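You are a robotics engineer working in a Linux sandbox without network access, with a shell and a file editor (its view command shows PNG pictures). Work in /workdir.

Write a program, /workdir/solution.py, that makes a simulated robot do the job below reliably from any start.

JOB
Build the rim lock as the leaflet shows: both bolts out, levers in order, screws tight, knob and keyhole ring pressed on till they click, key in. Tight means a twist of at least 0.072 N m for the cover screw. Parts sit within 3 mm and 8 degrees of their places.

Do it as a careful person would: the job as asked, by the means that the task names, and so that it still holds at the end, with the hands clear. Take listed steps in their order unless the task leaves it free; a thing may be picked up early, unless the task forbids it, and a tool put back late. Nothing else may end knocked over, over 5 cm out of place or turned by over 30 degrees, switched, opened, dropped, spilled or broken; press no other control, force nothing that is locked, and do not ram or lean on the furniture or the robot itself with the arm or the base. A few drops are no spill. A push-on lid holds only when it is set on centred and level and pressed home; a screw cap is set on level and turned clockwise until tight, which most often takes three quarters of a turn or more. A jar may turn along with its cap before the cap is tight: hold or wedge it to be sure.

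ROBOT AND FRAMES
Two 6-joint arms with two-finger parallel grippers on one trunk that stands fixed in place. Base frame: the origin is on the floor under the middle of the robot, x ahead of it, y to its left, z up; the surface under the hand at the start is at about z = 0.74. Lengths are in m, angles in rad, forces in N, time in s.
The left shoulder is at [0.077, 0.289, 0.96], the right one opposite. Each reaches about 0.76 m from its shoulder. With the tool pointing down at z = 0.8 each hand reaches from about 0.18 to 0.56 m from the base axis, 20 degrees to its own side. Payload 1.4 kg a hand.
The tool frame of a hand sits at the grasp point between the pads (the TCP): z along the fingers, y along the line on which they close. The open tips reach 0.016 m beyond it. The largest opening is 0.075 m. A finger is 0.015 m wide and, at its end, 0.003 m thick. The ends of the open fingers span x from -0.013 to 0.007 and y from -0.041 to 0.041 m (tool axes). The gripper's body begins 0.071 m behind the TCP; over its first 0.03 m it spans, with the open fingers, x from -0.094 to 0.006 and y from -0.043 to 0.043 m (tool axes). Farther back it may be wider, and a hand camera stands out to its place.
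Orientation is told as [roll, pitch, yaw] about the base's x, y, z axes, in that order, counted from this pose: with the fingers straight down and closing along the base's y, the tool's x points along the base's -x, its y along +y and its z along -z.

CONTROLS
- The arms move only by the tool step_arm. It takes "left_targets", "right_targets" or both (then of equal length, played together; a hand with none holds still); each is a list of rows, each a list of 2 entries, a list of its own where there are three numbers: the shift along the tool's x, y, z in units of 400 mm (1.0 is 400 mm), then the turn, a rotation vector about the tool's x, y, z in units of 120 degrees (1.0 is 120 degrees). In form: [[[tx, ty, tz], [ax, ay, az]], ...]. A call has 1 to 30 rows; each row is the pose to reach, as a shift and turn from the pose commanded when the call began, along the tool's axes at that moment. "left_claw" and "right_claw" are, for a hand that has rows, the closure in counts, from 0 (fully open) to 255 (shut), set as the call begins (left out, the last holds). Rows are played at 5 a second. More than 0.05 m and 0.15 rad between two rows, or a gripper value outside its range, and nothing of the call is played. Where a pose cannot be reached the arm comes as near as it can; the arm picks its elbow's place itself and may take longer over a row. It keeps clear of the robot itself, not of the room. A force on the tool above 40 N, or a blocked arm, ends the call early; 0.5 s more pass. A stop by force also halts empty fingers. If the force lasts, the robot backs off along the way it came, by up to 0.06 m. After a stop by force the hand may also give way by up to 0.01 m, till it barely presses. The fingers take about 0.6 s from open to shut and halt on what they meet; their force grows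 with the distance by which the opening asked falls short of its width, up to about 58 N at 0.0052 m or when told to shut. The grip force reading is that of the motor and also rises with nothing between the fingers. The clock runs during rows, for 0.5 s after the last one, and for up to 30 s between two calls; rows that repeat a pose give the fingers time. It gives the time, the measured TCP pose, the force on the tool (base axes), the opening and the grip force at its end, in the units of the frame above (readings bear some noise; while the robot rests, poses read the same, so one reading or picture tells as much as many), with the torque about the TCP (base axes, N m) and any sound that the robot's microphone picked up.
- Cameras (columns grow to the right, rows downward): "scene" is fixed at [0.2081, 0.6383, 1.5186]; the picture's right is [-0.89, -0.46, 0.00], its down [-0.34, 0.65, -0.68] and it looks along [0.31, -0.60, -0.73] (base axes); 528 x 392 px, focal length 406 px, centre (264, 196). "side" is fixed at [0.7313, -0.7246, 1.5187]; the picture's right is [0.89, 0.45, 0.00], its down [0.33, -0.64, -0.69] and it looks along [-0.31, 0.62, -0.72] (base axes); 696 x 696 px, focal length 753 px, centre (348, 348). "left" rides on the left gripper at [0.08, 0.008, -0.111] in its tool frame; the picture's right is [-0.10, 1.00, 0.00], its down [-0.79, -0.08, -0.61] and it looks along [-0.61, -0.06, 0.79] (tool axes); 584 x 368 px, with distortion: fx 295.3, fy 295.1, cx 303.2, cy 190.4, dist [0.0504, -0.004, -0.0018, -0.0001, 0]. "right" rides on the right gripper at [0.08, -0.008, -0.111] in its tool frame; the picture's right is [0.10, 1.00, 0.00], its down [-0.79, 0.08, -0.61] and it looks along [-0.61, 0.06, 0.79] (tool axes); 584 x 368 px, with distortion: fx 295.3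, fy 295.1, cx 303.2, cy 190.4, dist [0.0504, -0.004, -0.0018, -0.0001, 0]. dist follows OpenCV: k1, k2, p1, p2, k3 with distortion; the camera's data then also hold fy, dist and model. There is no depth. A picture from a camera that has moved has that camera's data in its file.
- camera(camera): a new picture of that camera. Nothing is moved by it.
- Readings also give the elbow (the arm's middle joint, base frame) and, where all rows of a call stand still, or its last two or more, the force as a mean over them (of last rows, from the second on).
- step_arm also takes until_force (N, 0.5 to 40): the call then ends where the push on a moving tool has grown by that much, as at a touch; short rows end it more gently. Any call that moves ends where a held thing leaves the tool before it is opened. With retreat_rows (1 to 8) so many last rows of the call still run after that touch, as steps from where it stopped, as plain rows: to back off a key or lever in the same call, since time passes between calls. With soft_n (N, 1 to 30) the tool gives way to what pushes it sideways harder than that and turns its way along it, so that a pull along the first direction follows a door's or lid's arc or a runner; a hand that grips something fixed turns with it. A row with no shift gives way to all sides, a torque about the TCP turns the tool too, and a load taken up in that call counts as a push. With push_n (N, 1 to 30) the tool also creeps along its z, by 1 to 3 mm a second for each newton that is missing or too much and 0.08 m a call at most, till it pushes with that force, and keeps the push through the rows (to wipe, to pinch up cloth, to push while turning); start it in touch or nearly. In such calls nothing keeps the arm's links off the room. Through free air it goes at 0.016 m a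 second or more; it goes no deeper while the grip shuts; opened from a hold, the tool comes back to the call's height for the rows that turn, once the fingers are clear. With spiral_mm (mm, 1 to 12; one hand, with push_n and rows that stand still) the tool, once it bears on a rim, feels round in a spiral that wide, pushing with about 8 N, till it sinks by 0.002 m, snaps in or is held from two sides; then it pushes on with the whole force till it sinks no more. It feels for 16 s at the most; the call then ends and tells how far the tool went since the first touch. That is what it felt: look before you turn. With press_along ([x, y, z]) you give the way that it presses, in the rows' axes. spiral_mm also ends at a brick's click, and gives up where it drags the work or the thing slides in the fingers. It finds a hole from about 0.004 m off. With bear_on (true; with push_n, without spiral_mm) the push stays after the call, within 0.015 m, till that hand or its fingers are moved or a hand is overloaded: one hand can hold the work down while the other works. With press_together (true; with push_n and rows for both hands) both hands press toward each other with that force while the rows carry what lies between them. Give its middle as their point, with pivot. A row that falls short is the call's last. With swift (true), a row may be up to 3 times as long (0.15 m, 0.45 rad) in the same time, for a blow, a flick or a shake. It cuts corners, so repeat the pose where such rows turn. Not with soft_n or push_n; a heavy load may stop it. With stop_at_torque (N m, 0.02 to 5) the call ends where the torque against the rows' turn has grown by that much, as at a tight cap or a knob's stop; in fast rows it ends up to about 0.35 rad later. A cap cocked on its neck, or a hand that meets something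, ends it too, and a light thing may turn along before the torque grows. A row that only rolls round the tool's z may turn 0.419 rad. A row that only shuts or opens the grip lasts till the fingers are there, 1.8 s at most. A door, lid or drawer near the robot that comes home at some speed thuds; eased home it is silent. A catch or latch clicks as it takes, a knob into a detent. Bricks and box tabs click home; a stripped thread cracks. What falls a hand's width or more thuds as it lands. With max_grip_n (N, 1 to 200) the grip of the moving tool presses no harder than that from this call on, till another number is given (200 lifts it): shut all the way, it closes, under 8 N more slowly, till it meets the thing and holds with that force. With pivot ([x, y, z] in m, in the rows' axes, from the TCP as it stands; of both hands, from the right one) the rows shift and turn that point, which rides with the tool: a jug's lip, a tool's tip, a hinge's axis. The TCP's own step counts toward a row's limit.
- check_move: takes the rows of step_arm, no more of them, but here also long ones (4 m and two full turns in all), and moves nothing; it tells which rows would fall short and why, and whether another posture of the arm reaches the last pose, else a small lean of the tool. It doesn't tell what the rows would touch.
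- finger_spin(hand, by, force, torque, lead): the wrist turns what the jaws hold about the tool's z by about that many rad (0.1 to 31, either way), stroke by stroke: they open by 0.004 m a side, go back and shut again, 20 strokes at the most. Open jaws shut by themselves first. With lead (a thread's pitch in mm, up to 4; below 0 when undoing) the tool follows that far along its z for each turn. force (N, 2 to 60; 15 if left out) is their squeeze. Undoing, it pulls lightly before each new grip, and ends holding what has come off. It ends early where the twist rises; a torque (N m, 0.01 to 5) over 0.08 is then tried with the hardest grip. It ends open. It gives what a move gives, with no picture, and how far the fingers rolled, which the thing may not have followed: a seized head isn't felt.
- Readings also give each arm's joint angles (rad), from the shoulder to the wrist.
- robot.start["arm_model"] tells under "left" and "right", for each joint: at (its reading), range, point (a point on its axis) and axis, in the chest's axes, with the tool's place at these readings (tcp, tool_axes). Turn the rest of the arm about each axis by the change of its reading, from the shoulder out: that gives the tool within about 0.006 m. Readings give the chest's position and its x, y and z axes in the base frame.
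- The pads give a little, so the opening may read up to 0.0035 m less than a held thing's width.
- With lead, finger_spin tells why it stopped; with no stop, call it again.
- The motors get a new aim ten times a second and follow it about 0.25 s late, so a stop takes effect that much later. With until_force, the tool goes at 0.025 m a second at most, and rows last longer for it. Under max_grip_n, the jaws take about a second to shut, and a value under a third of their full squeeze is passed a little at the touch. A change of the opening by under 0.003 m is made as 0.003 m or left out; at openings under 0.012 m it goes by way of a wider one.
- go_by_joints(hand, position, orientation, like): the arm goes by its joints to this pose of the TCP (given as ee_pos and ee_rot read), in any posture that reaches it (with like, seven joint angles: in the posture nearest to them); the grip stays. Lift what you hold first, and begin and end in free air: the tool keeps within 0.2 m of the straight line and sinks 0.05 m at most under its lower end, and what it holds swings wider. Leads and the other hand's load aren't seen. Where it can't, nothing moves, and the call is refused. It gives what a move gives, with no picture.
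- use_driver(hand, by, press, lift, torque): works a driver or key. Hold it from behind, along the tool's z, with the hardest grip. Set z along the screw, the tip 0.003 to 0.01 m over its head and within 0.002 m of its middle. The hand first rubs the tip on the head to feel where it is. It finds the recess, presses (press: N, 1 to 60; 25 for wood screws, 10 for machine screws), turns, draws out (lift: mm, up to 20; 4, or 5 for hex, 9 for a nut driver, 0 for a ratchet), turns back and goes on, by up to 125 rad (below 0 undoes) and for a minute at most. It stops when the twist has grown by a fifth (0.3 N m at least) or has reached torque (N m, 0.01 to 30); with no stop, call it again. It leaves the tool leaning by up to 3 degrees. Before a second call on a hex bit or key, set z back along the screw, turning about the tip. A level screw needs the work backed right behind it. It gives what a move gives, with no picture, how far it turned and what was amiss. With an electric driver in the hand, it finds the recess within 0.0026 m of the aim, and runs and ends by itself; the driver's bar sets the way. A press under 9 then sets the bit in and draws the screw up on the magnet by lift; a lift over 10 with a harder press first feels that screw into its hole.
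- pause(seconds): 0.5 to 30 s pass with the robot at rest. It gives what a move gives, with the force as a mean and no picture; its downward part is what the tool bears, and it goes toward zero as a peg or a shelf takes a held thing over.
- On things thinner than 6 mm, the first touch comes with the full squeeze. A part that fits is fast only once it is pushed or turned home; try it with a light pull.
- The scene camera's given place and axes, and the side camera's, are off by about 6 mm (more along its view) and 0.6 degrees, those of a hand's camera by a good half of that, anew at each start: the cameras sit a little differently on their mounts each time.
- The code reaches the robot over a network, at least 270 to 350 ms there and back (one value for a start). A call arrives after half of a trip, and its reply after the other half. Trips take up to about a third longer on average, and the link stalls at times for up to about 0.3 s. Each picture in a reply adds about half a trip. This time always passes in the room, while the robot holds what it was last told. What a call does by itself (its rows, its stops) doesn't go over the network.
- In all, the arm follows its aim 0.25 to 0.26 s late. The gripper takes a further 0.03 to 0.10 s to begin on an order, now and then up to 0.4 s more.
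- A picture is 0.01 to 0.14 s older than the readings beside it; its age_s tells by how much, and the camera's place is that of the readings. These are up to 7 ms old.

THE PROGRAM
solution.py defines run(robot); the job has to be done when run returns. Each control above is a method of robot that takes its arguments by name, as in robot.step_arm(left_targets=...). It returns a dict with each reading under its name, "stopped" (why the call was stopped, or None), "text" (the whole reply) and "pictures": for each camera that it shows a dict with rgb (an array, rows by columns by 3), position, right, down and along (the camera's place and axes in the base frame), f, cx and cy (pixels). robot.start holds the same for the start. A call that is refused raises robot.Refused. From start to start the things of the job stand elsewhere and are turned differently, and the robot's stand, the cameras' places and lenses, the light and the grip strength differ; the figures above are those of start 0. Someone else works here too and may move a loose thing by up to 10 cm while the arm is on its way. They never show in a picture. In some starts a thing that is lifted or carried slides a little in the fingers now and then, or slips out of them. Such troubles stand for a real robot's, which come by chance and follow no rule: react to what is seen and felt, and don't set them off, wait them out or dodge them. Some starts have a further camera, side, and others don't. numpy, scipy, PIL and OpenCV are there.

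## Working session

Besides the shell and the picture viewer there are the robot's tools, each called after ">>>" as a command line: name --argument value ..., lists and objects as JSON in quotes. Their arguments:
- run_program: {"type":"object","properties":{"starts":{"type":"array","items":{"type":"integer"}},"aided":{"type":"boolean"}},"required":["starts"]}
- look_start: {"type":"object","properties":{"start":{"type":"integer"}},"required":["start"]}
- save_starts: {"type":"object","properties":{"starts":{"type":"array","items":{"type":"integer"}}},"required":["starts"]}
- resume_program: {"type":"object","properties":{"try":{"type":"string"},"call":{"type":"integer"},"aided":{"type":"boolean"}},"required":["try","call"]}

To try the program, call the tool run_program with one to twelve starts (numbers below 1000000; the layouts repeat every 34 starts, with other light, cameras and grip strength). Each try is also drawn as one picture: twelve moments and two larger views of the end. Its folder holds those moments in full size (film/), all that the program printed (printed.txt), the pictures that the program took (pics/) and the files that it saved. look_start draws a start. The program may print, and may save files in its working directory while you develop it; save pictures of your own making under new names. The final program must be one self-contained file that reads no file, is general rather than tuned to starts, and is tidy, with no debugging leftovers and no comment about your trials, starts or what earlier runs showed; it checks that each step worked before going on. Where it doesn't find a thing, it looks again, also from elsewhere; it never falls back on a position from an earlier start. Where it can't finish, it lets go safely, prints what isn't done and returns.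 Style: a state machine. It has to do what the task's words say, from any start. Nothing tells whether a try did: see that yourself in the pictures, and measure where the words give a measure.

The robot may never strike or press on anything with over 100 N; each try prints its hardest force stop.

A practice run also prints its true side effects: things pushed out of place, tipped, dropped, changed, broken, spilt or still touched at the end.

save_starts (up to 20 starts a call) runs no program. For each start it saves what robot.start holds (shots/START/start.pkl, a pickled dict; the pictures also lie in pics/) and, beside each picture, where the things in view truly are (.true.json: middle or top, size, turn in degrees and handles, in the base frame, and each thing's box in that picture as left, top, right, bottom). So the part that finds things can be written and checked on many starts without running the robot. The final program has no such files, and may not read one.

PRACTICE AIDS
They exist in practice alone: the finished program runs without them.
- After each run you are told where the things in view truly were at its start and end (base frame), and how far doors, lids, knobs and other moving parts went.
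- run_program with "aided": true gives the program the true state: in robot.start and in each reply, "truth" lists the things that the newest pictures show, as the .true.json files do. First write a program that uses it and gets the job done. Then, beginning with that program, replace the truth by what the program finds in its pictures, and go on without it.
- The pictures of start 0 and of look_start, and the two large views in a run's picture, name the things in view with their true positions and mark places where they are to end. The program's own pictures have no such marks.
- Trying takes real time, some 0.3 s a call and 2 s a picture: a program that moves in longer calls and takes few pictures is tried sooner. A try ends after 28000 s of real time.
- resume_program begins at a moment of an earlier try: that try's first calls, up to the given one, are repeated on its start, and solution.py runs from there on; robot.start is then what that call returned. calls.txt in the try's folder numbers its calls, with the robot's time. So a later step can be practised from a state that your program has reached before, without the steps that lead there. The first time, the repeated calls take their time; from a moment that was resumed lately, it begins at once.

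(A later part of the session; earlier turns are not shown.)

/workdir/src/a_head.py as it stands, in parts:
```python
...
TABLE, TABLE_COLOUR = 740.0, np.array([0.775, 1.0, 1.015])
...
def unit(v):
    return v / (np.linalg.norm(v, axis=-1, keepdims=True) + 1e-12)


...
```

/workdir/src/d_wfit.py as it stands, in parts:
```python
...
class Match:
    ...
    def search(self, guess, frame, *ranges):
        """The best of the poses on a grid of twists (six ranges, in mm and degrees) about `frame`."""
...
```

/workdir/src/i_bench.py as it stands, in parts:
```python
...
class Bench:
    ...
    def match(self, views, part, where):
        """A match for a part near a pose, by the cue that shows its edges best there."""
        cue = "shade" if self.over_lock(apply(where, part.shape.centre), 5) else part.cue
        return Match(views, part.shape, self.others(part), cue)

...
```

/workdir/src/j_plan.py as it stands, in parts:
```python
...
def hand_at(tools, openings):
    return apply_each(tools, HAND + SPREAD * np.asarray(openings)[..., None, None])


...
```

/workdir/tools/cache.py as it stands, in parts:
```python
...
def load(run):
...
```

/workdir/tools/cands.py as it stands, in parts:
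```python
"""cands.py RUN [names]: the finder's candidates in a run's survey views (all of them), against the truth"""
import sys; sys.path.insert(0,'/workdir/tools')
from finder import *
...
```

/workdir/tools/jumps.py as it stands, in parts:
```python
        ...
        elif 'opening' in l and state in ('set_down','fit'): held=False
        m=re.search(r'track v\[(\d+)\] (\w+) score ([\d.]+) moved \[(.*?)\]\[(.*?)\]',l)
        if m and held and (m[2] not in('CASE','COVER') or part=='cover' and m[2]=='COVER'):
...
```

```bash
cd /workdir; ls -d runs/04*; for r in 123 127 128; do ls runs/044_start$r 2>/dev/null | head; tail -3 runs/044_start$r/log.txt 2>/dev/null | cut -c1-150; done; dmesg 2>/dev/null | tail -5; grep -h "FEEL" runs/044*/log.txt | awk '{n=$4; for(i=5;$i!="True"&&$i!="False";i++) n=n"_"$i; s[n]=s[n]" "($i=="True"?"":"!")$(i+2)} END{for(k in s) print k, s[k]}' | sort
```

```text
runs/040_start114
runs/040_start115
runs/040_start116
runs/040_start117
runs/040_start118
runs/040_start119
runs/040_start120
runs/040_start121
runs/040_start122
runs/040_start123
runs/044_start119
runs/044_start120
runs/044_start123
runs/044_start125
runs/044_start126
runs/044_start127
runs/044_start128
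runs/044_start130
runs/044_start131
runs/044_start132
events.pkl
log.txt
pics
printed.txt
snap
solution.py
 188  559.0     travel right 9.2 s [-0.2 -0.3 1.0][-0.1 0.5 0.2]
 189  565.2     travel left 6.2 s [0.3 -0.1 1.7][-0.0 -0.2 -0.2]
 192  572.7     travel left 6.2 s [0.4 1.5 3.5][-0.0 -0.1 0.0]
clutter.pkl
events.pkl
log.txt
pics
printed.txt
snap
solution.py
 745 1975.3     travel right 12.7 s [-1.3 -2.2 -4.8][0.3 0.5 -0.6]
 750 1998.9     travel right 22.1 s [-0.6 -0.4 2.3][-0.2 -0.1 0.3]
 753 2021.6     travel right 17.4 s [-1.0 -0.6 0.8][-0.5 0.1 0.3]
clutter.pkl
events.pkl
log.txt
pics
printed.txt
snap
solution.py
 213  594.1       ease onward [1.9 -0.0 2.7][0.1 -0.5 0.1]
 213  594.1     landed in 3 [0.4 -0.1 0.8][0.1 -0.3 0.1] False
 214  601.4     opening right 0.0 -> 35.3 tool went [0.4 0.1 0.3]
blue_lever  2 2 2 2 3 5 2 2
cover  1 1 1 2 2 2 1
deadbolt  3 3 3 3 4 2 3 3
first_screw  2 3 3 3 2 2
follower  2 3 2 4 2 3 3 2
green_lever  3 3 3 2 3 2 2 2
key  !7 !7 !7 !7 !5 !5 !6 !5 6
keyhole_ring  2 2
knob  3 5
latch  4 3 4 3 3 4 3 3 !6 !6 !6 !8 3
red_lever  2 3 2 3 2 3 4 2
rose  3 !4 !4 6 5
second_screw  2 3 3 5 3 3
spindle  5 5 5 5
spring  3 2 2 2 6 !5 !6 !6 !6 3 3 2
white_lever  2 2 2 1 2 1 2 1
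yellow_lever  3 3 3 3 3 3 3 3
```

```bash
cd /workdir && cat > tools/story.py <<'E'
"""story.py RUN…: per part, the time taken and what happened"""
import sys,re,os
for run in sys.argv[1:]:
    L=open(f'/workdir/runs/{os.path.basename(run)}/log.txt').read().split('\n'); print('##',run); part=None; t0=0; notes=[]; tot={}; last=None
    for l in L:
        m=re.match(r' *(\d+) +([\d.]+) (.*)',l)
        if not m: continue
        c,t,s=int(m[1]),float(m[2]),m[3]
        if s.startswith('== '):
            st=s.split()[1]; p=s[4+len(st):s.index(' (real')]
            if last: tot[last[0]]=tot.get(last[0],0)+t-last[1]
            last=(st,t)
            if p!=part:
                if notes!=['direct'] and part: print(' ',part,'%.0f s:'%(t-t0),' '.join(notes))
                part,t0,notes=p,t,[]
        elif 'plan ' in s and 'cost' in s: notes.append(re.search(r'(direct|relay|handover|drag)',s)[1])
        elif s.startswith('SETBACK'): notes.append('!%d:%s'%(c,re.sub(r"SETBACK (\w+).*Setback\(.(.*).\)",r'\1:\2',s).replace(' is not ',' not ').replace('the ','').replace(part,'')[:34].replace(' ','_')))
    print(' ',part,'%.0f s:'%(t-t0),' '.join(notes)); print('  ',{k:round(v) for k,v in tot.items() if v>20})
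E
python3 tools/story.py runs/044_start{119,120,125,126,127,130,131,132}
```

```text
## runs/044_start119
  None 476 s: 
  deadbolt 130 s: relay direct
  red lever 282 s: direct !240:pick:something_is_in_way_of_right_ direct
  spring 137 s: direct !566:check:_not_seen_in_its_place
  first screw 766 s: relay !635:pick:fingers_missed_ handover !662:pick:something_is_in_way_of_left_h relay !697:pick:fingers_missed_ relay !731:pick:fingers_missed_ relay !766:pick:_not_in_fingers_as_it_should_ relay !793:pick:fingers_missed_ relay direct
  rose 205 s: direct !980:pick:_not_in_fingers_as_it_should_ direct
  knob 212 s: direct !1102:pick:_not_where_it_was direct
  key 290 s: handover !1262:fit:_would_not_go_in
   {'survey': 476, 'pick': 1371, 'set_down': 60, 'fit': 528, 'check': 345, 'recover': 53, 'find': 366, 'press_home': 87, 'hand_over': 61}
## runs/044_start120
  None 555 s: 
  red lever 217 s: direct !241:pick:something_is_in_way_of_right_ direct
  green lever 143 s: relay direct
  spring 135 s: direct !599:check:_not_seen_in_its_place
  first screw 1587 s: relay !663:pick:something_is_in_way_of_left_h drag handover !730:pick:fingers_missed_ handover !836:pick:something_is_in_way_of_left_h relay !871:pick:fingers_missed_ relay !909:pick:something_is_in_way_of_left_h handover !947:pick:something_is_in_way_of_left_h handover !987:pick:fingers_missed_ handover !1027:pick:fingers_missed_ direct !1060:pick:fingers_missed_ handover !1101:pick:fingers_missed_ handover !1146:pick:_not_in_fingers_as_it_should_ handover !1172:pick:fingers_missed_
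   {'survey': 555, 'pick': 1099, 'fit': 330, 'check': 195, 'recover': 62, 'find': 935, 'set_down': 41, 'drag': 65}
## runs/044_start125
  None 499 s: 
  white lever 492 s: direct !385:pick:something_is_in_way_of_right_ direct
  latch 256 s: direct !609:check:_not_seen_in_its_place direct
  first screw 192 s: relay direct
  second screw 704 s: relay !869:pick:_not_in_fingers_as_it_should_ relay !891:pick:fingers_missed_ relay !930:pick:_not_in_fingers_as_it_should_ relay direct !1009:check:_not_seen_in_its_place direct !1068:check:_not_seen_in_its_place direct
  rose 274 s: drag drag direct
   {'survey': 499, 'pick': 1020, 'fit': 660, 'check': 348, 'recover': 32, 'find': 607, 'set_down': 83, 'drag': 53}
## runs/044_start126
  None 544 s: 
  spring 173 s: direct !498:pick:_not_in_fingers_as_it_should_ direct
  first screw 161 s: relay direct
  second screw 1686 s: relay !665:pick:fingers_missed_ relay !692:pick:right_hand_fell_short_of_a_po !883:find:_was_not_found !1076:find:_was_not_found !1258:find:_was_not_found
   {'survey': 544, 'pick': 612, 'fit': 407, 'check': 207, 'recover': 26, 'set_down': 37, 'find': 1129}
## runs/044_start127
  None 529 s: 
  spring 665 s: direct !509:pick:_not_where_it_was !520:find:right_hand_fell_short_of_a_po direct !556:pick:fingers_missed_ !590:find:left_hand_fell_short_of_a_pos
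   {'survey': 529, 'pick': 440, 'fit': 250, 'check': 194, 'find': 153}
## runs/044_start130
  None 483 s: 
  deadbolt 176 s: direct !171:pick:_not_where_it_was direct
  red lever 168 s: relay direct
  green lever 171 s: relay direct
  white lever 1183 s: direct !453:pick:something_is_in_way_of_right_ direct !622:pick:something_is_in_way_of_right_ !751:find:left_hand_fell_short_of_a_pos handover !782:pick:stopped_in_row_1_(left_hand): relay direct
  spring 490 s: direct !980:check:_not_seen_in_its_place direct !1059:fit:_would_not_go_in direct
  first screw 174 s: relay direct
  second screw 77 s: relay !1226:pick:fingers_missed_
   {'survey': 483, 'pick': 1054, 'recover': 40, 'find': 857, 'fit': 610, 'check': 248, 'set_down': 104}
## runs/044_start131
  None 496 s: 
  green lever 231 s: relay !294:pick:fingers_missed_ relay direct
  cover 153 s: relay direct
  first screw 177 s: relay direct
  key 483 s: handover !983:fit:_would_not_go_in handover
  None 8 s: 
   {'survey': 496, 'pick': 1047, 'fit': 763, 'check': 312, 'find': 70, 'set_down': 84, 'press_home': 71, 'hand_over': 130}
## runs/044_start132
  None 609 s: 
  green lever 234 s: relay drag direct
  latch 328 s: direct !549:fit:_would_not_go_in direct
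  first screw 486 s: relay !714:pick:_not_where_it_was handover !744:pick:fingers_missed_ relay !773:pick:fingers_missed_ relay !805:pick:fingers_missed_ relay !833:pick:fingers_missed_ relay direct
  second screw 722 s: relay !930:pick:_not_in_fingers_as_it_should_ relay !953:pick:fingers_missed_ handover !986:pick:_not_in_fingers_as_it_should_ handover !1012:pick:fingers_missed_ direct !1040:pick:fingers_missed_ direct !1066:pick:left_hand_fell_short_of_a_pos handover !1105:hand_over:_not_in_fingers_as_it_sh handover !1130:pick:fingers_missed_ handover !1162:pick:fingers_missed_ direct
  rose 92 s: drag direct
   {'survey': 609, 'pick': 1221, 'fit': 658, 'check': 238, 'set_down': 111, 'drag': 59, 'find': 423, 'recover': 64}
```

```bash
cd /workdir && cat > tools/picks.py <<'E'
"""picks.py PATTERN RUN…: each pick of the parts, with the grip's attitude and how it ended"""
import sys,re,os; sys.path.insert(0,'/workdir/tools')
from snap import *
for run in sys.argv[2:]:
    run=os.path.basename(run); L=open(f'/workdir/runs/{run}/log.txt').read().split('\n')
    for i,l in enumerate(L):
        m=re.match(r' *(\d+) +[\d.]+ == pick (.*) \(real',l)
        if not m or not re.search(sys.argv[1],m[2]): continue
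        d=pickle.load(open(f'/workdir/runs/{run}/snap/{m[1]}.pkl','rb')); g=d['plan'][2]; W=d['things'][m[2]]['where']; T=W@g['tool']
        j=next((k for k in range(i+1,len(L)) if ' == ' in L[k]),len(L)); S='\n'.join(L[i:j])
        land=re.search(r'landed in (\d+) (\[.*?\]).*(True|False)',S); op=re.findall(r'opening \w+ 0.0 -> ([\d.-]+)',S); sb=re.search(r"Setback\(.(.*).\)",S)
        ax=W[:3,2]; skew=np.degrees(np.arcsin(abs(T[:3,1]@unit(ax*(1,1,0)))))
        low=hand_at(T,g['width'])[:,2].min()-TABLE
        print(run[-3:],m[1].rjust(4),m[2][:6],'LR'[d['plan'][1]==0],'w%4.1f'%g['width'],'tilt%3.0f lean%3.0f skew%3.0f low%4.1f'%(np.degrees(np.arccos(-T[2,2])),np.degrees(np.arcsin(T[2,1])),skew,low),'T'*d['things'][m[2]]['tumbled'],
              land and 'n%s %s%s'%(land[1],land[2],'t'*(land[3]=='True')),' '.join(op),'s',' '.join(re.findall(r'score ([\d.]+)',S)),'OK' if not sb else '!'+sb[1].replace('the ','').replace(m[2],'')[:18])
E
OMP_NUM_THREADS=1 python3 tools/picks.py screw runs/044_start{119,120,125,126,130,131,132}
```

```text
119  617 first  L w 4.9 tilt 15 lean 15 skew  3 low-0.1  n6 [0.6 1.3 2.7]t 8.0 8.0 s 0.37 0.34 !fingers missed 
119  653 first  L w 4.9 tilt 22 lean 22 skew 10 low 2.2 T None  s 0.30 0.31 !something is in wa
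119  680 first  L w 8.8 tilt 54 lean-50 skew 22 low-0.5 T n6 [-0.5 -0.1 3.7]t 0.0 0.0 s 0.26 0.25 !fingers missed 
119  714 first  L w 4.9 tilt 33 lean-15 skew  3 low-0.2  n6 [-0.2 1.2 2.0]t 0.0 0.0 s 0.39 0.40 !fingers missed 
119  748 first  L w 4.9 tilt 45 lean  0 skew 20 low 1.2  n3 [0.3 1.1 0.5] 3.5 2.4 s 0.33 0.31 0.06 0.07 ! is not in fingers
119  777 first  L w 4.9 tilt 17 lean-15 skew  3 low-0.5  n6 [-1.0 -0.8 2.4]t 0.0 0.0 s 0.39 0.35 !fingers missed 
119  811 first  L w 4.9 tilt 27 lean 15 skew  3 low-0.1  n6 [0.0 -0.1 3.3]t 3.2 2.1 s 0.22 0.16 0.11 0.13 OK
119  841 first  R w 8.8 tilt 47 lean 15 skew  3 low-0.5  n3 [-0.8 0.0 1.6]t 8.4 7.7 s 0.40 0.52 0.29 0.33 OK
119  879 second R w 8.8 tilt 38 lean  0 skew  0 low 2.1  n3 [1.2 0.4 0.4] 8.0 7.3 s 0.33 0.45 0.39 0.45 OK
120  652 first  L w 8.8 tilt 29 lean 25 skew  3 low 1.7  None  s 0.27 0.19 !something is in wa
120  712 first  L w 4.9 tilt 46 lean 28 skew 25 low 4.4 T n6 [-0.2 0.0 1.7] 0.0 0.0 s 0.13 0.17 !fingers missed 
120  826 first  L w 4.9 tilt 32 lean-26 skew 36 low-0.5  None  s 0.14 0.15 !something is in wa
120  857 first  L w 8.8 tilt 35 lean-20 skew 24 low11.3 T n2 [1.2 -0.4 0.2] 0.0 0.0 s 0.13 0.13 !fingers missed 
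120  897 first  L w 4.9 tilt 54 lean 42 skew  4 low 1.9 T None  s 0.16 0.14 !something is in wa
120  930 first  L w 4.9 tilt 34 lean 33 skew 26 low 0.1 T None  s 0.19 0.21 !something is in wa
120  968 first  L w 4.9 tilt 28 lean 28 skew 31 low 2.1 T n6 [0.4 1.2 3.4] 0.0 0.0 s 0.24 0.17 !fingers missed 
120 1009 first  L w 4.9 tilt 38 lean-32 skew 15 low 0.8 T n6 [0.2 0.4 4.3]t 0.0 0.0 s 0.16 0.23 !fingers missed 
120 1048 first  R w 8.8 tilt 15 lean 14 skew  9 low 5.4 T n2 [-0.8 -0.9 0.3] 0.0 0.0 s 0.35 0.31 !fingers missed 
120 1083 first  L w 4.9 tilt 48 lean 14 skew  5 low-0.1  n6 [-0.9 -1.0 2.3]t 0.0 0.0 s 0.36 0.29 !fingers missed 
120 1122 first  L w 4.9 tilt 23 lean 17 skew 13 low 1.3 T n6 [-0.4 0.3 3.1]t 3.2 2.5 s 0.32 0.38 0.05 0.03 ! is not in fingers
120 1156 first  L w 4.9 tilt 17 lean-14 skew 17 low-0.1  n6 [0.1 0.5 3.9]t 7.9 7.9 s 0.19 0.22 !fingers missed 
125  776 first  L w 8.8 tilt 25 lean 10 skew  0 low-0.1  n4 [-0.9 -0.1 -0.6] 8.3 8.3 s 0.30 0.31 0.14 0.12 OK
125  807 first  R w 8.8 tilt 37 lean  0 skew  0 low 0.9  n3 [-0.2 0.8 -0.2] 8.5 7.7 s 0.27 0.32 0.25 0.31 OK
125  849 second L w 4.9 tilt 15 lean  0 skew  0 low-0.2  n4 [0.9 0.1 0.3] 3.1 2.5 s 0.32 0.32 0.03 0.01 ! is not in fingers
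125  880 second L w 4.9 tilt 15 lean  0 skew  0 low 1.4  n1 [0.4 -1.0 0.3] 8.0 8.0 s 0.27 0.29 !fingers missed 
125  910 second L w 4.9 tilt 16 lean-15 skew  3 low-0.0  n4 [0.4 -0.0 2.1]t 3.3 2.5 s 0.32 0.36 0.03 0.00 ! is not in fingers
125  940 second L w 4.9 tilt 33 lean-15 skew  3 low-0.2  n3 [0.6 0.4 1.4]t 3.3 2.3 s 0.28 0.29 0.18 0.14 OK
125  967 second R w 8.8 tilt 45 lean -0 skew  0 low 1.0  n3 [-0.2 0.4 0.6]t 8.0 8.0 s 0.38 0.38 0.19 0.20 OK
125 1029 second L w 8.8 tilt  8 lean  5 skew 38 low37.1 T n3 [-0.2 0.3 -0.3] 8.1 8.1 s 0.61 0.54 0.34 0.34 OK
125 1088 second R w 8.8 tilt  9 lean  7 skew 52 low37.1 T n2 [-0.5 -1.0 -0.1] 7.8 7.8 s 0.50 0.47 0.31 0.27 OK
126  584 first  L w 4.9 tilt 47 lean 15 skew  3 low 0.5  n1 [0.7 0.2 0.9]t 3.5 2.3 s 0.37 0.35 0.25 0.23 OK
126  610 first  R w 8.8 tilt 38 lean  0 skew  0 low 0.9  n2 [-0.1 1.0 0.6] 7.8 7.8 s 0.22 0.34 0.20 0.30 OK
126  650 second L w 8.8 tilt 15 lean  0 skew  0 low 1.4  n4 [-0.3 0.2 0.8] 0.0 0.0 s 0.25 0.25 !fingers missed 
126  681 second R w 4.9 tilt 14 lean 12 skew 10 low11.1 T None  s 0.17 0.15 !right hand fell sh
130 1144 first  R w 8.8 tilt 25 lean 25 skew  3 low 0.2  n5 [0.6 0.5 2.1]t 7.8 7.8 s 0.41 0.38 0.28 0.38 OK
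130 1173 first  R w 8.8 tilt 38 lean -0 skew  0 low 1.2  n3 [0.4 0.8 0.7] 7.9 7.9 s 0.43 0.54 0.52 0.29 OK
130 1213 second L w 4.9 tilt  0 lean -0 skew  0 low 1.3  n2 [0.0 0.8 -0.4] 7.9 7.9 s 0.25 0.23 !fingers missed 
131  614 first  L w 4.9 tilt 45 lean  0 skew  0 low 0.2  n3 [-0.2 -1.0 -1.2]t 3.0 2.2 s 0.41 0.39 0.31 0.37 OK
131  642 first  R w 8.8 tilt 45 lean  0 skew  0 low 1.3  n3 [-0.1 -0.5 0.6] 8.5 7.8 s 0.37 0.44 0.36 0.12 OK
131  683 second L w 8.8 tilt 38 lean -0 skew  0 low 0.3  n2 [-0.1 -0.8 -0.5] 7.8 7.8 s 0.47 0.51 0.43 0.28 OK
132  708 first  L w 4.9 tilt  0 lean  0 skew  0 low 0.1  None  s 0.07 ! is not where it w
132  732 first  L w 4.9 tilt 23 lean  0 skew  0 low 1.1  n1 [-0.4 -0.0 -1.8]t 7.8 7.8 s 0.35 0.31 !fingers missed 
132  761 first  L w 4.9 tilt 16 lean-15 skew  3 low-0.0  n1 [-0.5 -0.4 0.6]t 6.7 0.0 s 0.33 0.33 !fingers missed 
132  791 first  L w 4.9 tilt  0 lean -0 skew  0 low 1.2  n3 [0.5 -0.3 0.6] 8.0 8.0 s 0.26 0.28 !fingers missed 
132  822 first  L w 4.9 tilt 25 lean-19 skew  2 low 0.8 T n1 [-0.3 -0.2 0.4]t 0.0 0.0 s 0.30 0.29 !fingers missed 
132  849 first  L w 4.9 tilt 21 lean 15 skew  3 low-0.1  n2 [0.5 0.3 0.3]t 3.4 2.5 s 0.33 0.32 0.29 0.30 OK
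132  875 first  R w 8.8 tilt 37 lean  0 skew  0 low 1.0  n3 [-0.3 0.6 0.6] 8.4 7.8 s 0.35 0.36 0.21 0.41 OK
132  913 second L w 4.9 tilt  0 lean  0 skew  0 low 1.1  n1 [0.2 0.3 -0.6] 3.6 2.7 s 0.32 0.35 0.08 0.08 ! is not in fingers
132  940 second L w 4.9 tilt 17 lean-15 skew  3 low-0.2  n1 [-1.0 -0.1 -0.8]t 7.8 7.8 s 0.29 0.29 !fingers missed 
132  969 second L w 4.9 tilt 29 lean 28 skew 15 low-0.2  n2 [0.1 0.1 1.8]t 3.2 2.1 s 0.34 0.33 0.07 0.09 ! is not in fingers
132  996 second L w 4.9 tilt 42 lean 42 skew 13 low-0.5  n6 [0.9 -0.6 2.4]t 0.0 0.0 s 0.31 0.32 !fingers missed 
132 1028 second L w 8.8 tilt 46 lean-45 skew 21 low 1.8 T n1 [-0.3 -0.1 -0.2] 0.0 0.0 s 0.24 0.26 !fingers missed 
132 1057 second L w 8.8 tilt 36 lean-35 skew 16 low 1.9 T None  s 0.39 0.37 !left hand fell sho
132 1084 second L w 4.9 tilt  0 lean  0 skew 40 low 1.3  n2 [-0.7 0.3 -0.2] 3.2 2.3 s 0.31 0.33 0.09 0.11 OK
132 1115 second L w 4.9 tilt 23 lean-23 skew 35 low-0.4  n5 [-0.5 0.5 1.9]t 7.6 7.6 s 0.26 0.22 !fingers missed 
132 1146 second L w 4.9 tilt 23 lean-23 skew 35 low-0.2  n6 [1.9 0.3 2.3]t 8.4 8.4 s 0.22 0.26 !fingers missed 
132 1178 second L w 8.8 tilt 33 lean-15 skew  3 low-0.5  n1 [-0.7 0.0 -0.1]t 8.2 7.3 s 0.47 0.50 0.36 0.41 OK
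```

```bash
cd /workdir && OMP_NUM_THREADS=1 python3 tools/picks.py lever runs/044_start{119,120,125,130,131,132} | cut -c1-130; awk '$1>=226 && $1<=300' runs/044_start119/log.txt | grep -v "opening" | cut -c1-190
```

```text
119  225 red le R w28.0 tilt 22 lean  0 skew 31 low13.3  None  s 0.60 0.63 !something is in wa
119  260 red le L w28.0 tilt 23 lean  0 skew  0 low13.4  n1 [0.7 -0.1 0.1] 26.6 s 0.52 0.56 0.58 0.53 OK
119  296 yellow R w28.0 tilt  0 lean  0 skew 89 low13.7  n6 [0.1 -0.5 -0.2] 26.9 s 0.62 0.64 0.61 0.54 OK
119  338 green  L w28.0 tilt 22 lean  0 skew 13 low13.2  n1 [-0.2 -0.1 0.4] 26.6 s 0.54 0.54 0.55 0.57 OK
119  375 blue l R w28.0 tilt  8 lean  0 skew 10 low13.4  n3 [-0.5 -0.7 -0.1] 26.6 s 0.69 0.67 0.65 0.64 OK
119  413 white  R w28.0 tilt  0 lean  0 skew 30 low13.7  n4 [-0.3 -0.6 -0.6] 26.9 s 0.60 0.62 0.62 0.54 OK
120  225 red le R w28.0 tilt 22 lean -0 skew 22 low13.4  None  s 0.61 0.62 !something is in wa
120  262 red le R w28.0 tilt 23 lean  0 skew  0 low13.4  n6 [0.1 -1.7 -2.7] 26.6 s 0.62 0.62 0.63 0.61 OK
120  303 yellow R w28.0 tilt  0 lean  0 skew 13 low13.4  n2 [0.5 -1.0 -0.4] 26.6 s 0.63 0.57 0.61 0.53 OK
120  340 green  R w43.8 tilt 30 lean  0 skew 69 low13.9  n2 [-0.9 0.4 0.7] 42.1 s 0.48 0.46 0.44 0.54 OK
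120  366 green  R w28.0 tilt  0 lean -0 skew 52 low-0.3  n1 [0.0 -0.2 1.3]t 26.6 s 0.65 0.62 0.56 0.56 OK
120  402 blue l R w28.0 tilt  8 lean -0 skew 37 low13.4  n3 [-0.9 -0.3 -0.6] 26.6 s 0.71 0.70 0.65 0.64 OK
120  440 white  R w28.0 tilt  0 lean  0 skew 74 low13.6  n4 [-0.3 -0.1 -0.8] 27.0 s 0.65 0.64 0.61 0.57 OK
125  224 red le L w28.0 tilt 22 lean -0 skew 35 low13.4  n2 [-0.6 -0.2 0.4] 26.6 s 0.50 0.52 0.49 0.52 OK
125  260 yellow R w28.0 tilt 15 lean  0 skew 81 low13.5  n3 [-0.2 -0.3 0.3] 26.6 s 0.67 0.67 0.66 0.66 OK
125  298 green  L w28.0 tilt 30 lean  0 skew  1 low13.5  n1 [-0.7 0.1 -0.2] 26.7 s 0.43 0.46 0.44 0.43 OK
125  334 blue l L w28.0 tilt 22 lean -0 skew 31 low13.4  n2 [0.5 0.6 0.3] 26.6 s 0.49 0.49 0.46 0.52 OK
125  370 white  R w28.0 tilt 23 lean  0 skew 59 low13.5  None  s 0.66 0.68 !something is in wa
125  535 white  L w28.0 tilt 23 lean -0 skew 23 low13.6  n1 [-0.7 0.2 -0.4] 26.7 s 0.48 0.48 0.46 0.55 OK
130  223 red le L w43.8 tilt 30 lean -0 skew 81 low14.1  n5 [0.2 0.1 1.1] 42.2 s 0.43 0.40 0.37 0.49 OK
130  252 red le R w28.0 tilt  8 lean -0 skew 71 low-0.2  n1 [0.4 0.3 0.9]t 26.6 s 0.70 0.69 0.66 0.65 OK
130  289 yellow R w28.0 tilt 22 lean  0 skew 11 low13.5  n6 [-0.4 0.3 -0.8] 26.6 s 0.69 0.70 0.69 0.67 OK
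130  331 green  L w43.8 tilt 45 lean  0 skew 61 low14.0  n6 [-0.1 -0.9 -0.4] 42.2 s 0.45 0.49 0.47 0.48 OK
130  362 green  R w28.0 tilt  7 lean -0 skew 18 low-0.2  n1 [0.1 0.8 0.9]t 26.7 s 0.66 0.66 0.64 0.64 OK
130  398 blue l L w28.0 tilt 37 lean  0 skew 56 low13.4  n1 [-0.1 0.0 -0.2] 26.6 s 0.47 0.49 0.40 0.46 OK
130  437 white  R w28.0 tilt 37 lean -0 skew 33 low13.5  None  s 0.70 0.74 !something is in wa
130  607 white  R w28.0 tilt 38 lean  0 skew 43 low14.7  None  s 0.70 0.75 !something is in wa
130  765 white  L w19.2 tilt 45 lean -2 skew 83 low13.8 T n5 [0.0 0.9 -0.2] 18.1 s 0.50 0.48 0.38 !stopped in row 1 (
130  799 white  L w28.0 tilt  8 lean  0 skew  0 low13.5  n1 [-0.7 -0.1 -0.3] 26.7 s 0.43 0.37 0.40 0.39 OK
130  823 white  R w28.0 tilt  7 lean -0 skew 20 low-0.5  n5 [0.5 1.2 1.8]t 26.7 s 0.70 0.67 0.61 0.59 OK
131  206 red le L w28.0 tilt  0 lean -0 skew 27 low13.6  n4 [-0.5 -0.5 -0.5] 26.6 s 0.68 0.68 0.64 0.58 OK
131  244 yellow L w28.0 tilt  8 lean  0 skew 46 low13.4  n1 [-0.4 0.5 -0.6] 26.6 s 0.71 0.68 0.57 0.63 OK
131  278 green  L w43.8 tilt 30 lean -0 skew 57 low14.2  n6 [0.1 0.3 2.4] 0.0 s 0.62 0.62 !fingers missed 
131  312 green  L w19.2 tilt 26 lean-11 skew 60 low12.4 T n3 [0.7 0.2 0.4] 18.9 s 0.62 0.60 0.58 0.55 OK
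131  338 green  L w28.0 tilt  7 lean -0 skew 67 low-0.4  n1 [0.2 0.3 0.9]t 26.6 s 0.67 0.65 0.59 0.59 OK
131  372 blue l L w28.0 tilt  7 lean -0 skew 73 low13.4  n1 [0.2 -0.4 -0.1] 26.6 s 0.72 0.63 0.63 0.69 OK
131  405 white  L w28.0 tilt  8 lean  0 skew 48 low13.5  n2 [0.5 -0.2 -0.5] 27.0 s 0.68 0.60 0.58 0.64 OK
132  243 red le L w28.0 tilt 38 lean -0 skew  0 low13.3  n1 [-0.7 -0.2 -0.3] 26.7 s 0.63 0.62 0.61 0.60 OK
132  279 yellow R w28.0 tilt 15 lean -0 skew  2 low13.5  n3 [0.5 0.9 0.3] 26.7 s 0.68 0.70 0.67 0.66 OK
132  318 green  L w43.8 tilt 38 lean  0 skew 84 low14.0  n6 [-0.7 1.1 -2.4] 42.0 s 0.60 0.58 0.56 0.61 OK
132  376 green  R w28.0 tilt  8 lean  0 skew  0 low-0.5  n2 [0.3 -1.0 1.5]t 26.7 s 0.64 0.64 0.62 0.63 OK
132  411 blue l R w28.0 tilt 37 lean -0 skew 36 low13.2  n6 [-1.4 -2.1 -2.9] 26.7 s 0.68 0.68 0.65 0.66 OK
132  452 white  R w28.0 tilt 22 lean  0 skew 17 low13.4  n3 [-0.2 0.5 0.0] 26.7 s 0.69 0.70 0.66 0.64 OK
 228  621.7     travel right 13.6 s [0.1 -1.3 2.7][0.1 -0.1 -0.3]
 230  623.0    track v[230] LEVER score 0.60 moved [-1.0 -0.6 -0.8][-0.1 0.1 0.1]
 232  629.7       ease  [-0.2 -0.3 -0.1][-0.1 0.1 0.1]
 234  631.8    track v[234] LEVER score 0.63 moved [0.3 0.4 -0.9][-0.1 0.1 -0.0]
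 235  656.6       ease onward [-0.9 1.5 2.6][0.3 -0.4 0.3]
 236  674.8       ease onward [1.5 2.8 5.3][0.6 -0.5 0.2]
 237  708.2       ease onward [3.3 2.2 6.5][0.6 -0.7 0.1]
 238  721.6       ease onward [0.4 1.0 2.7][0.4 -0.3 0.0]
 239  724.9       ease onward [-0.2 2.7 2.5][0.5 -0.4 0.1]
 240  728.4       ease onward [2.1 2.2 7.2][0.7 -0.8 -0.3]
 240  728.4 SETBACK pick red lever Setback('something is in the way of the right hand')
 240  728.4 == recover red lever (real 2430 s, cpu 258 s)
 243  733.4 == find red lever (real 2438 s, cpu 258 s)
 244  740.6     travel right 7.2 s [0.9 1.9 0.6][0.3 0.0 0.3]
 246  750.3     travel left 6.7 s [2.1 2.0 2.2][0.4 -0.3 -0.2]
 251  770.1     travel left 18.2 s [0.8 1.6 -1.1][-0.1 0.2 0.5]
 253  771.7    suspects [470.0 25.2] [828.0 -78.8] last [469.8 36.6 754.6]
 253  771.7    EXAMINE [470.0 25.2 752.0]
 255  785.8     travel left 14.1 s [0.4 -0.8 1.0][0.0 -0.1 -0.5]
 258  793.0     travel left 5.7 s [0.1 -1.1 0.9][0.1 -0.5 -0.6]
 260  794.5    CONVINCING red lever score 0.62 agreement 0.60
 260  794.5    fits 0.21 0.57 0.62 0.62 0.57 0.57 0.20 0.62 0.57 0.08 0.20 0.62 0.10 views [248, 253, 257, 260] -> True ('[467.0 40.8 755.5]', '', 'up', array([0., 0., 1.]))
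 260  794.5 == choose red lever (real 2485 s, cpu 264 s)
 260  794.5    plan left cost 2.0 width 28 at [467.0 40.8 755.5] tilt 23° direct
 260  794.5 == pick red lever (real 2485 s, cpu 264 s)
 263  810.9     travel left 9.4 s [0.5 2.1 -3.9][0.1 0.3 0.3]
 265  812.5    track v[265] LEVER score 0.52 moved [0.8 -1.5 0.3][-0.3 -0.0 -0.0]
 267  818.5       ease  [0.2 0.0 -1.3][-0.0 0.0 -0.1]
 269  820.0    track v[269] LEVER score 0.56 moved [0.1 0.2 -0.0][-0.2 -0.1 0.1]
 270  824.4       ease onward [0.7 -0.1 0.1][-0.1 -0.3 -0.2]
 270  824.4     landed in 1 [0.7 -0.1 0.1][-0.1 -0.3 -0.2] False
 273  827.9    track v[273] LEVER score 0.58 moved [-0.3 -2.6 -0.1][-0.3 0.2 -0.7]
 276  832.7    track v[276] LEVER score 0.53 moved [0.0 -0.1 0.0][0.1 0.3 0.1]
 276  832.7 == fit red lever (real 2520 s, cpu 265 s)
 277  837.2     travel left 4.5 s [-2.6 0.3 2.6][-0.1 -0.0 -0.1]
 279  838.7    track v[279] LEVER score 0.58 moved [0.1 0.3 0.3][0.4 -0.2 0.1]
 279  838.7    track v[279] CASE score 0.46 moved [-0.6 -0.1 -0.1][0.2 -0.2 0.0]
 280  842.5       ease  [-1.4 0.1 -1.2][0.2 -0.1 -0.1]
 282  844.1    track v[282] LEVER score 0.61 moved [0.0 0.0 0.2][0.1 -0.3 -0.1]
 282  844.1    track v[282] CASE score 0.47 moved [0.0 -0.1 0.3][0.1 -0.3 0.2]
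 283  851.8      tap [0.0 0.0] rim 16.0 swing 2.0 -> [-0.0 -0.0 8.9]
 284  855.0      push -> [-0.8 -0.9 0.1]
 284  855.0     FEEL red lever True calls 2 [-0.8 -0.9 0.1][-0.1 -0.1 -0.1]
 287  860.5 == fasten red lever (real 2559 s, cpu 265 s)
 287  860.5 == check red lever (real 2559 s, cpu 265 s)
 289  869.9     travel left 9.4 s [2.3 -2.0 0.1][0.2 0.0 -0.5]
 291  878.5     travel right 6.5 s [-1.5 -1.7 1.3][0.1 -0.1 -0.1]
 293  880.1    track v[293] CASE score 0.56 moved [0.2 0.1 0.4][-0.2 -0.2 0.2]
 294  885.5     travel right 5.4 s [0.1 -0.5 -1.4][0.1 0.6 -0.3]
 296  887.0    track v[296] CASE score 0.52 moved [0.1 0.2 0.0][-0.1 -0.2 0.1]
 296  887.0    track v[293, 296] LEVER score 0.61 moved [-0.3 0.6 0.5][-0.4 -0.3 0.1]
 296  887.0    CONVINCING red lever score 0.61 agreement 0.96
 296  887.0 == next_part red lever (real 2579 s, cpu 266 s)
 296  887.0 == choose yellow lever (real 2579 s, cpu 266 s)
 296  887.0    plan right cost 0.8 width 28 at [296.1 39.4 755.7] tilt 0° direct
 296  887.0 == pick yellow lever (real 2580 s, cpu 266 s)
 299  902.7     travel right 12.3 s [-0.7 0.2 0.9][0.4 0.1 -0.2]
```

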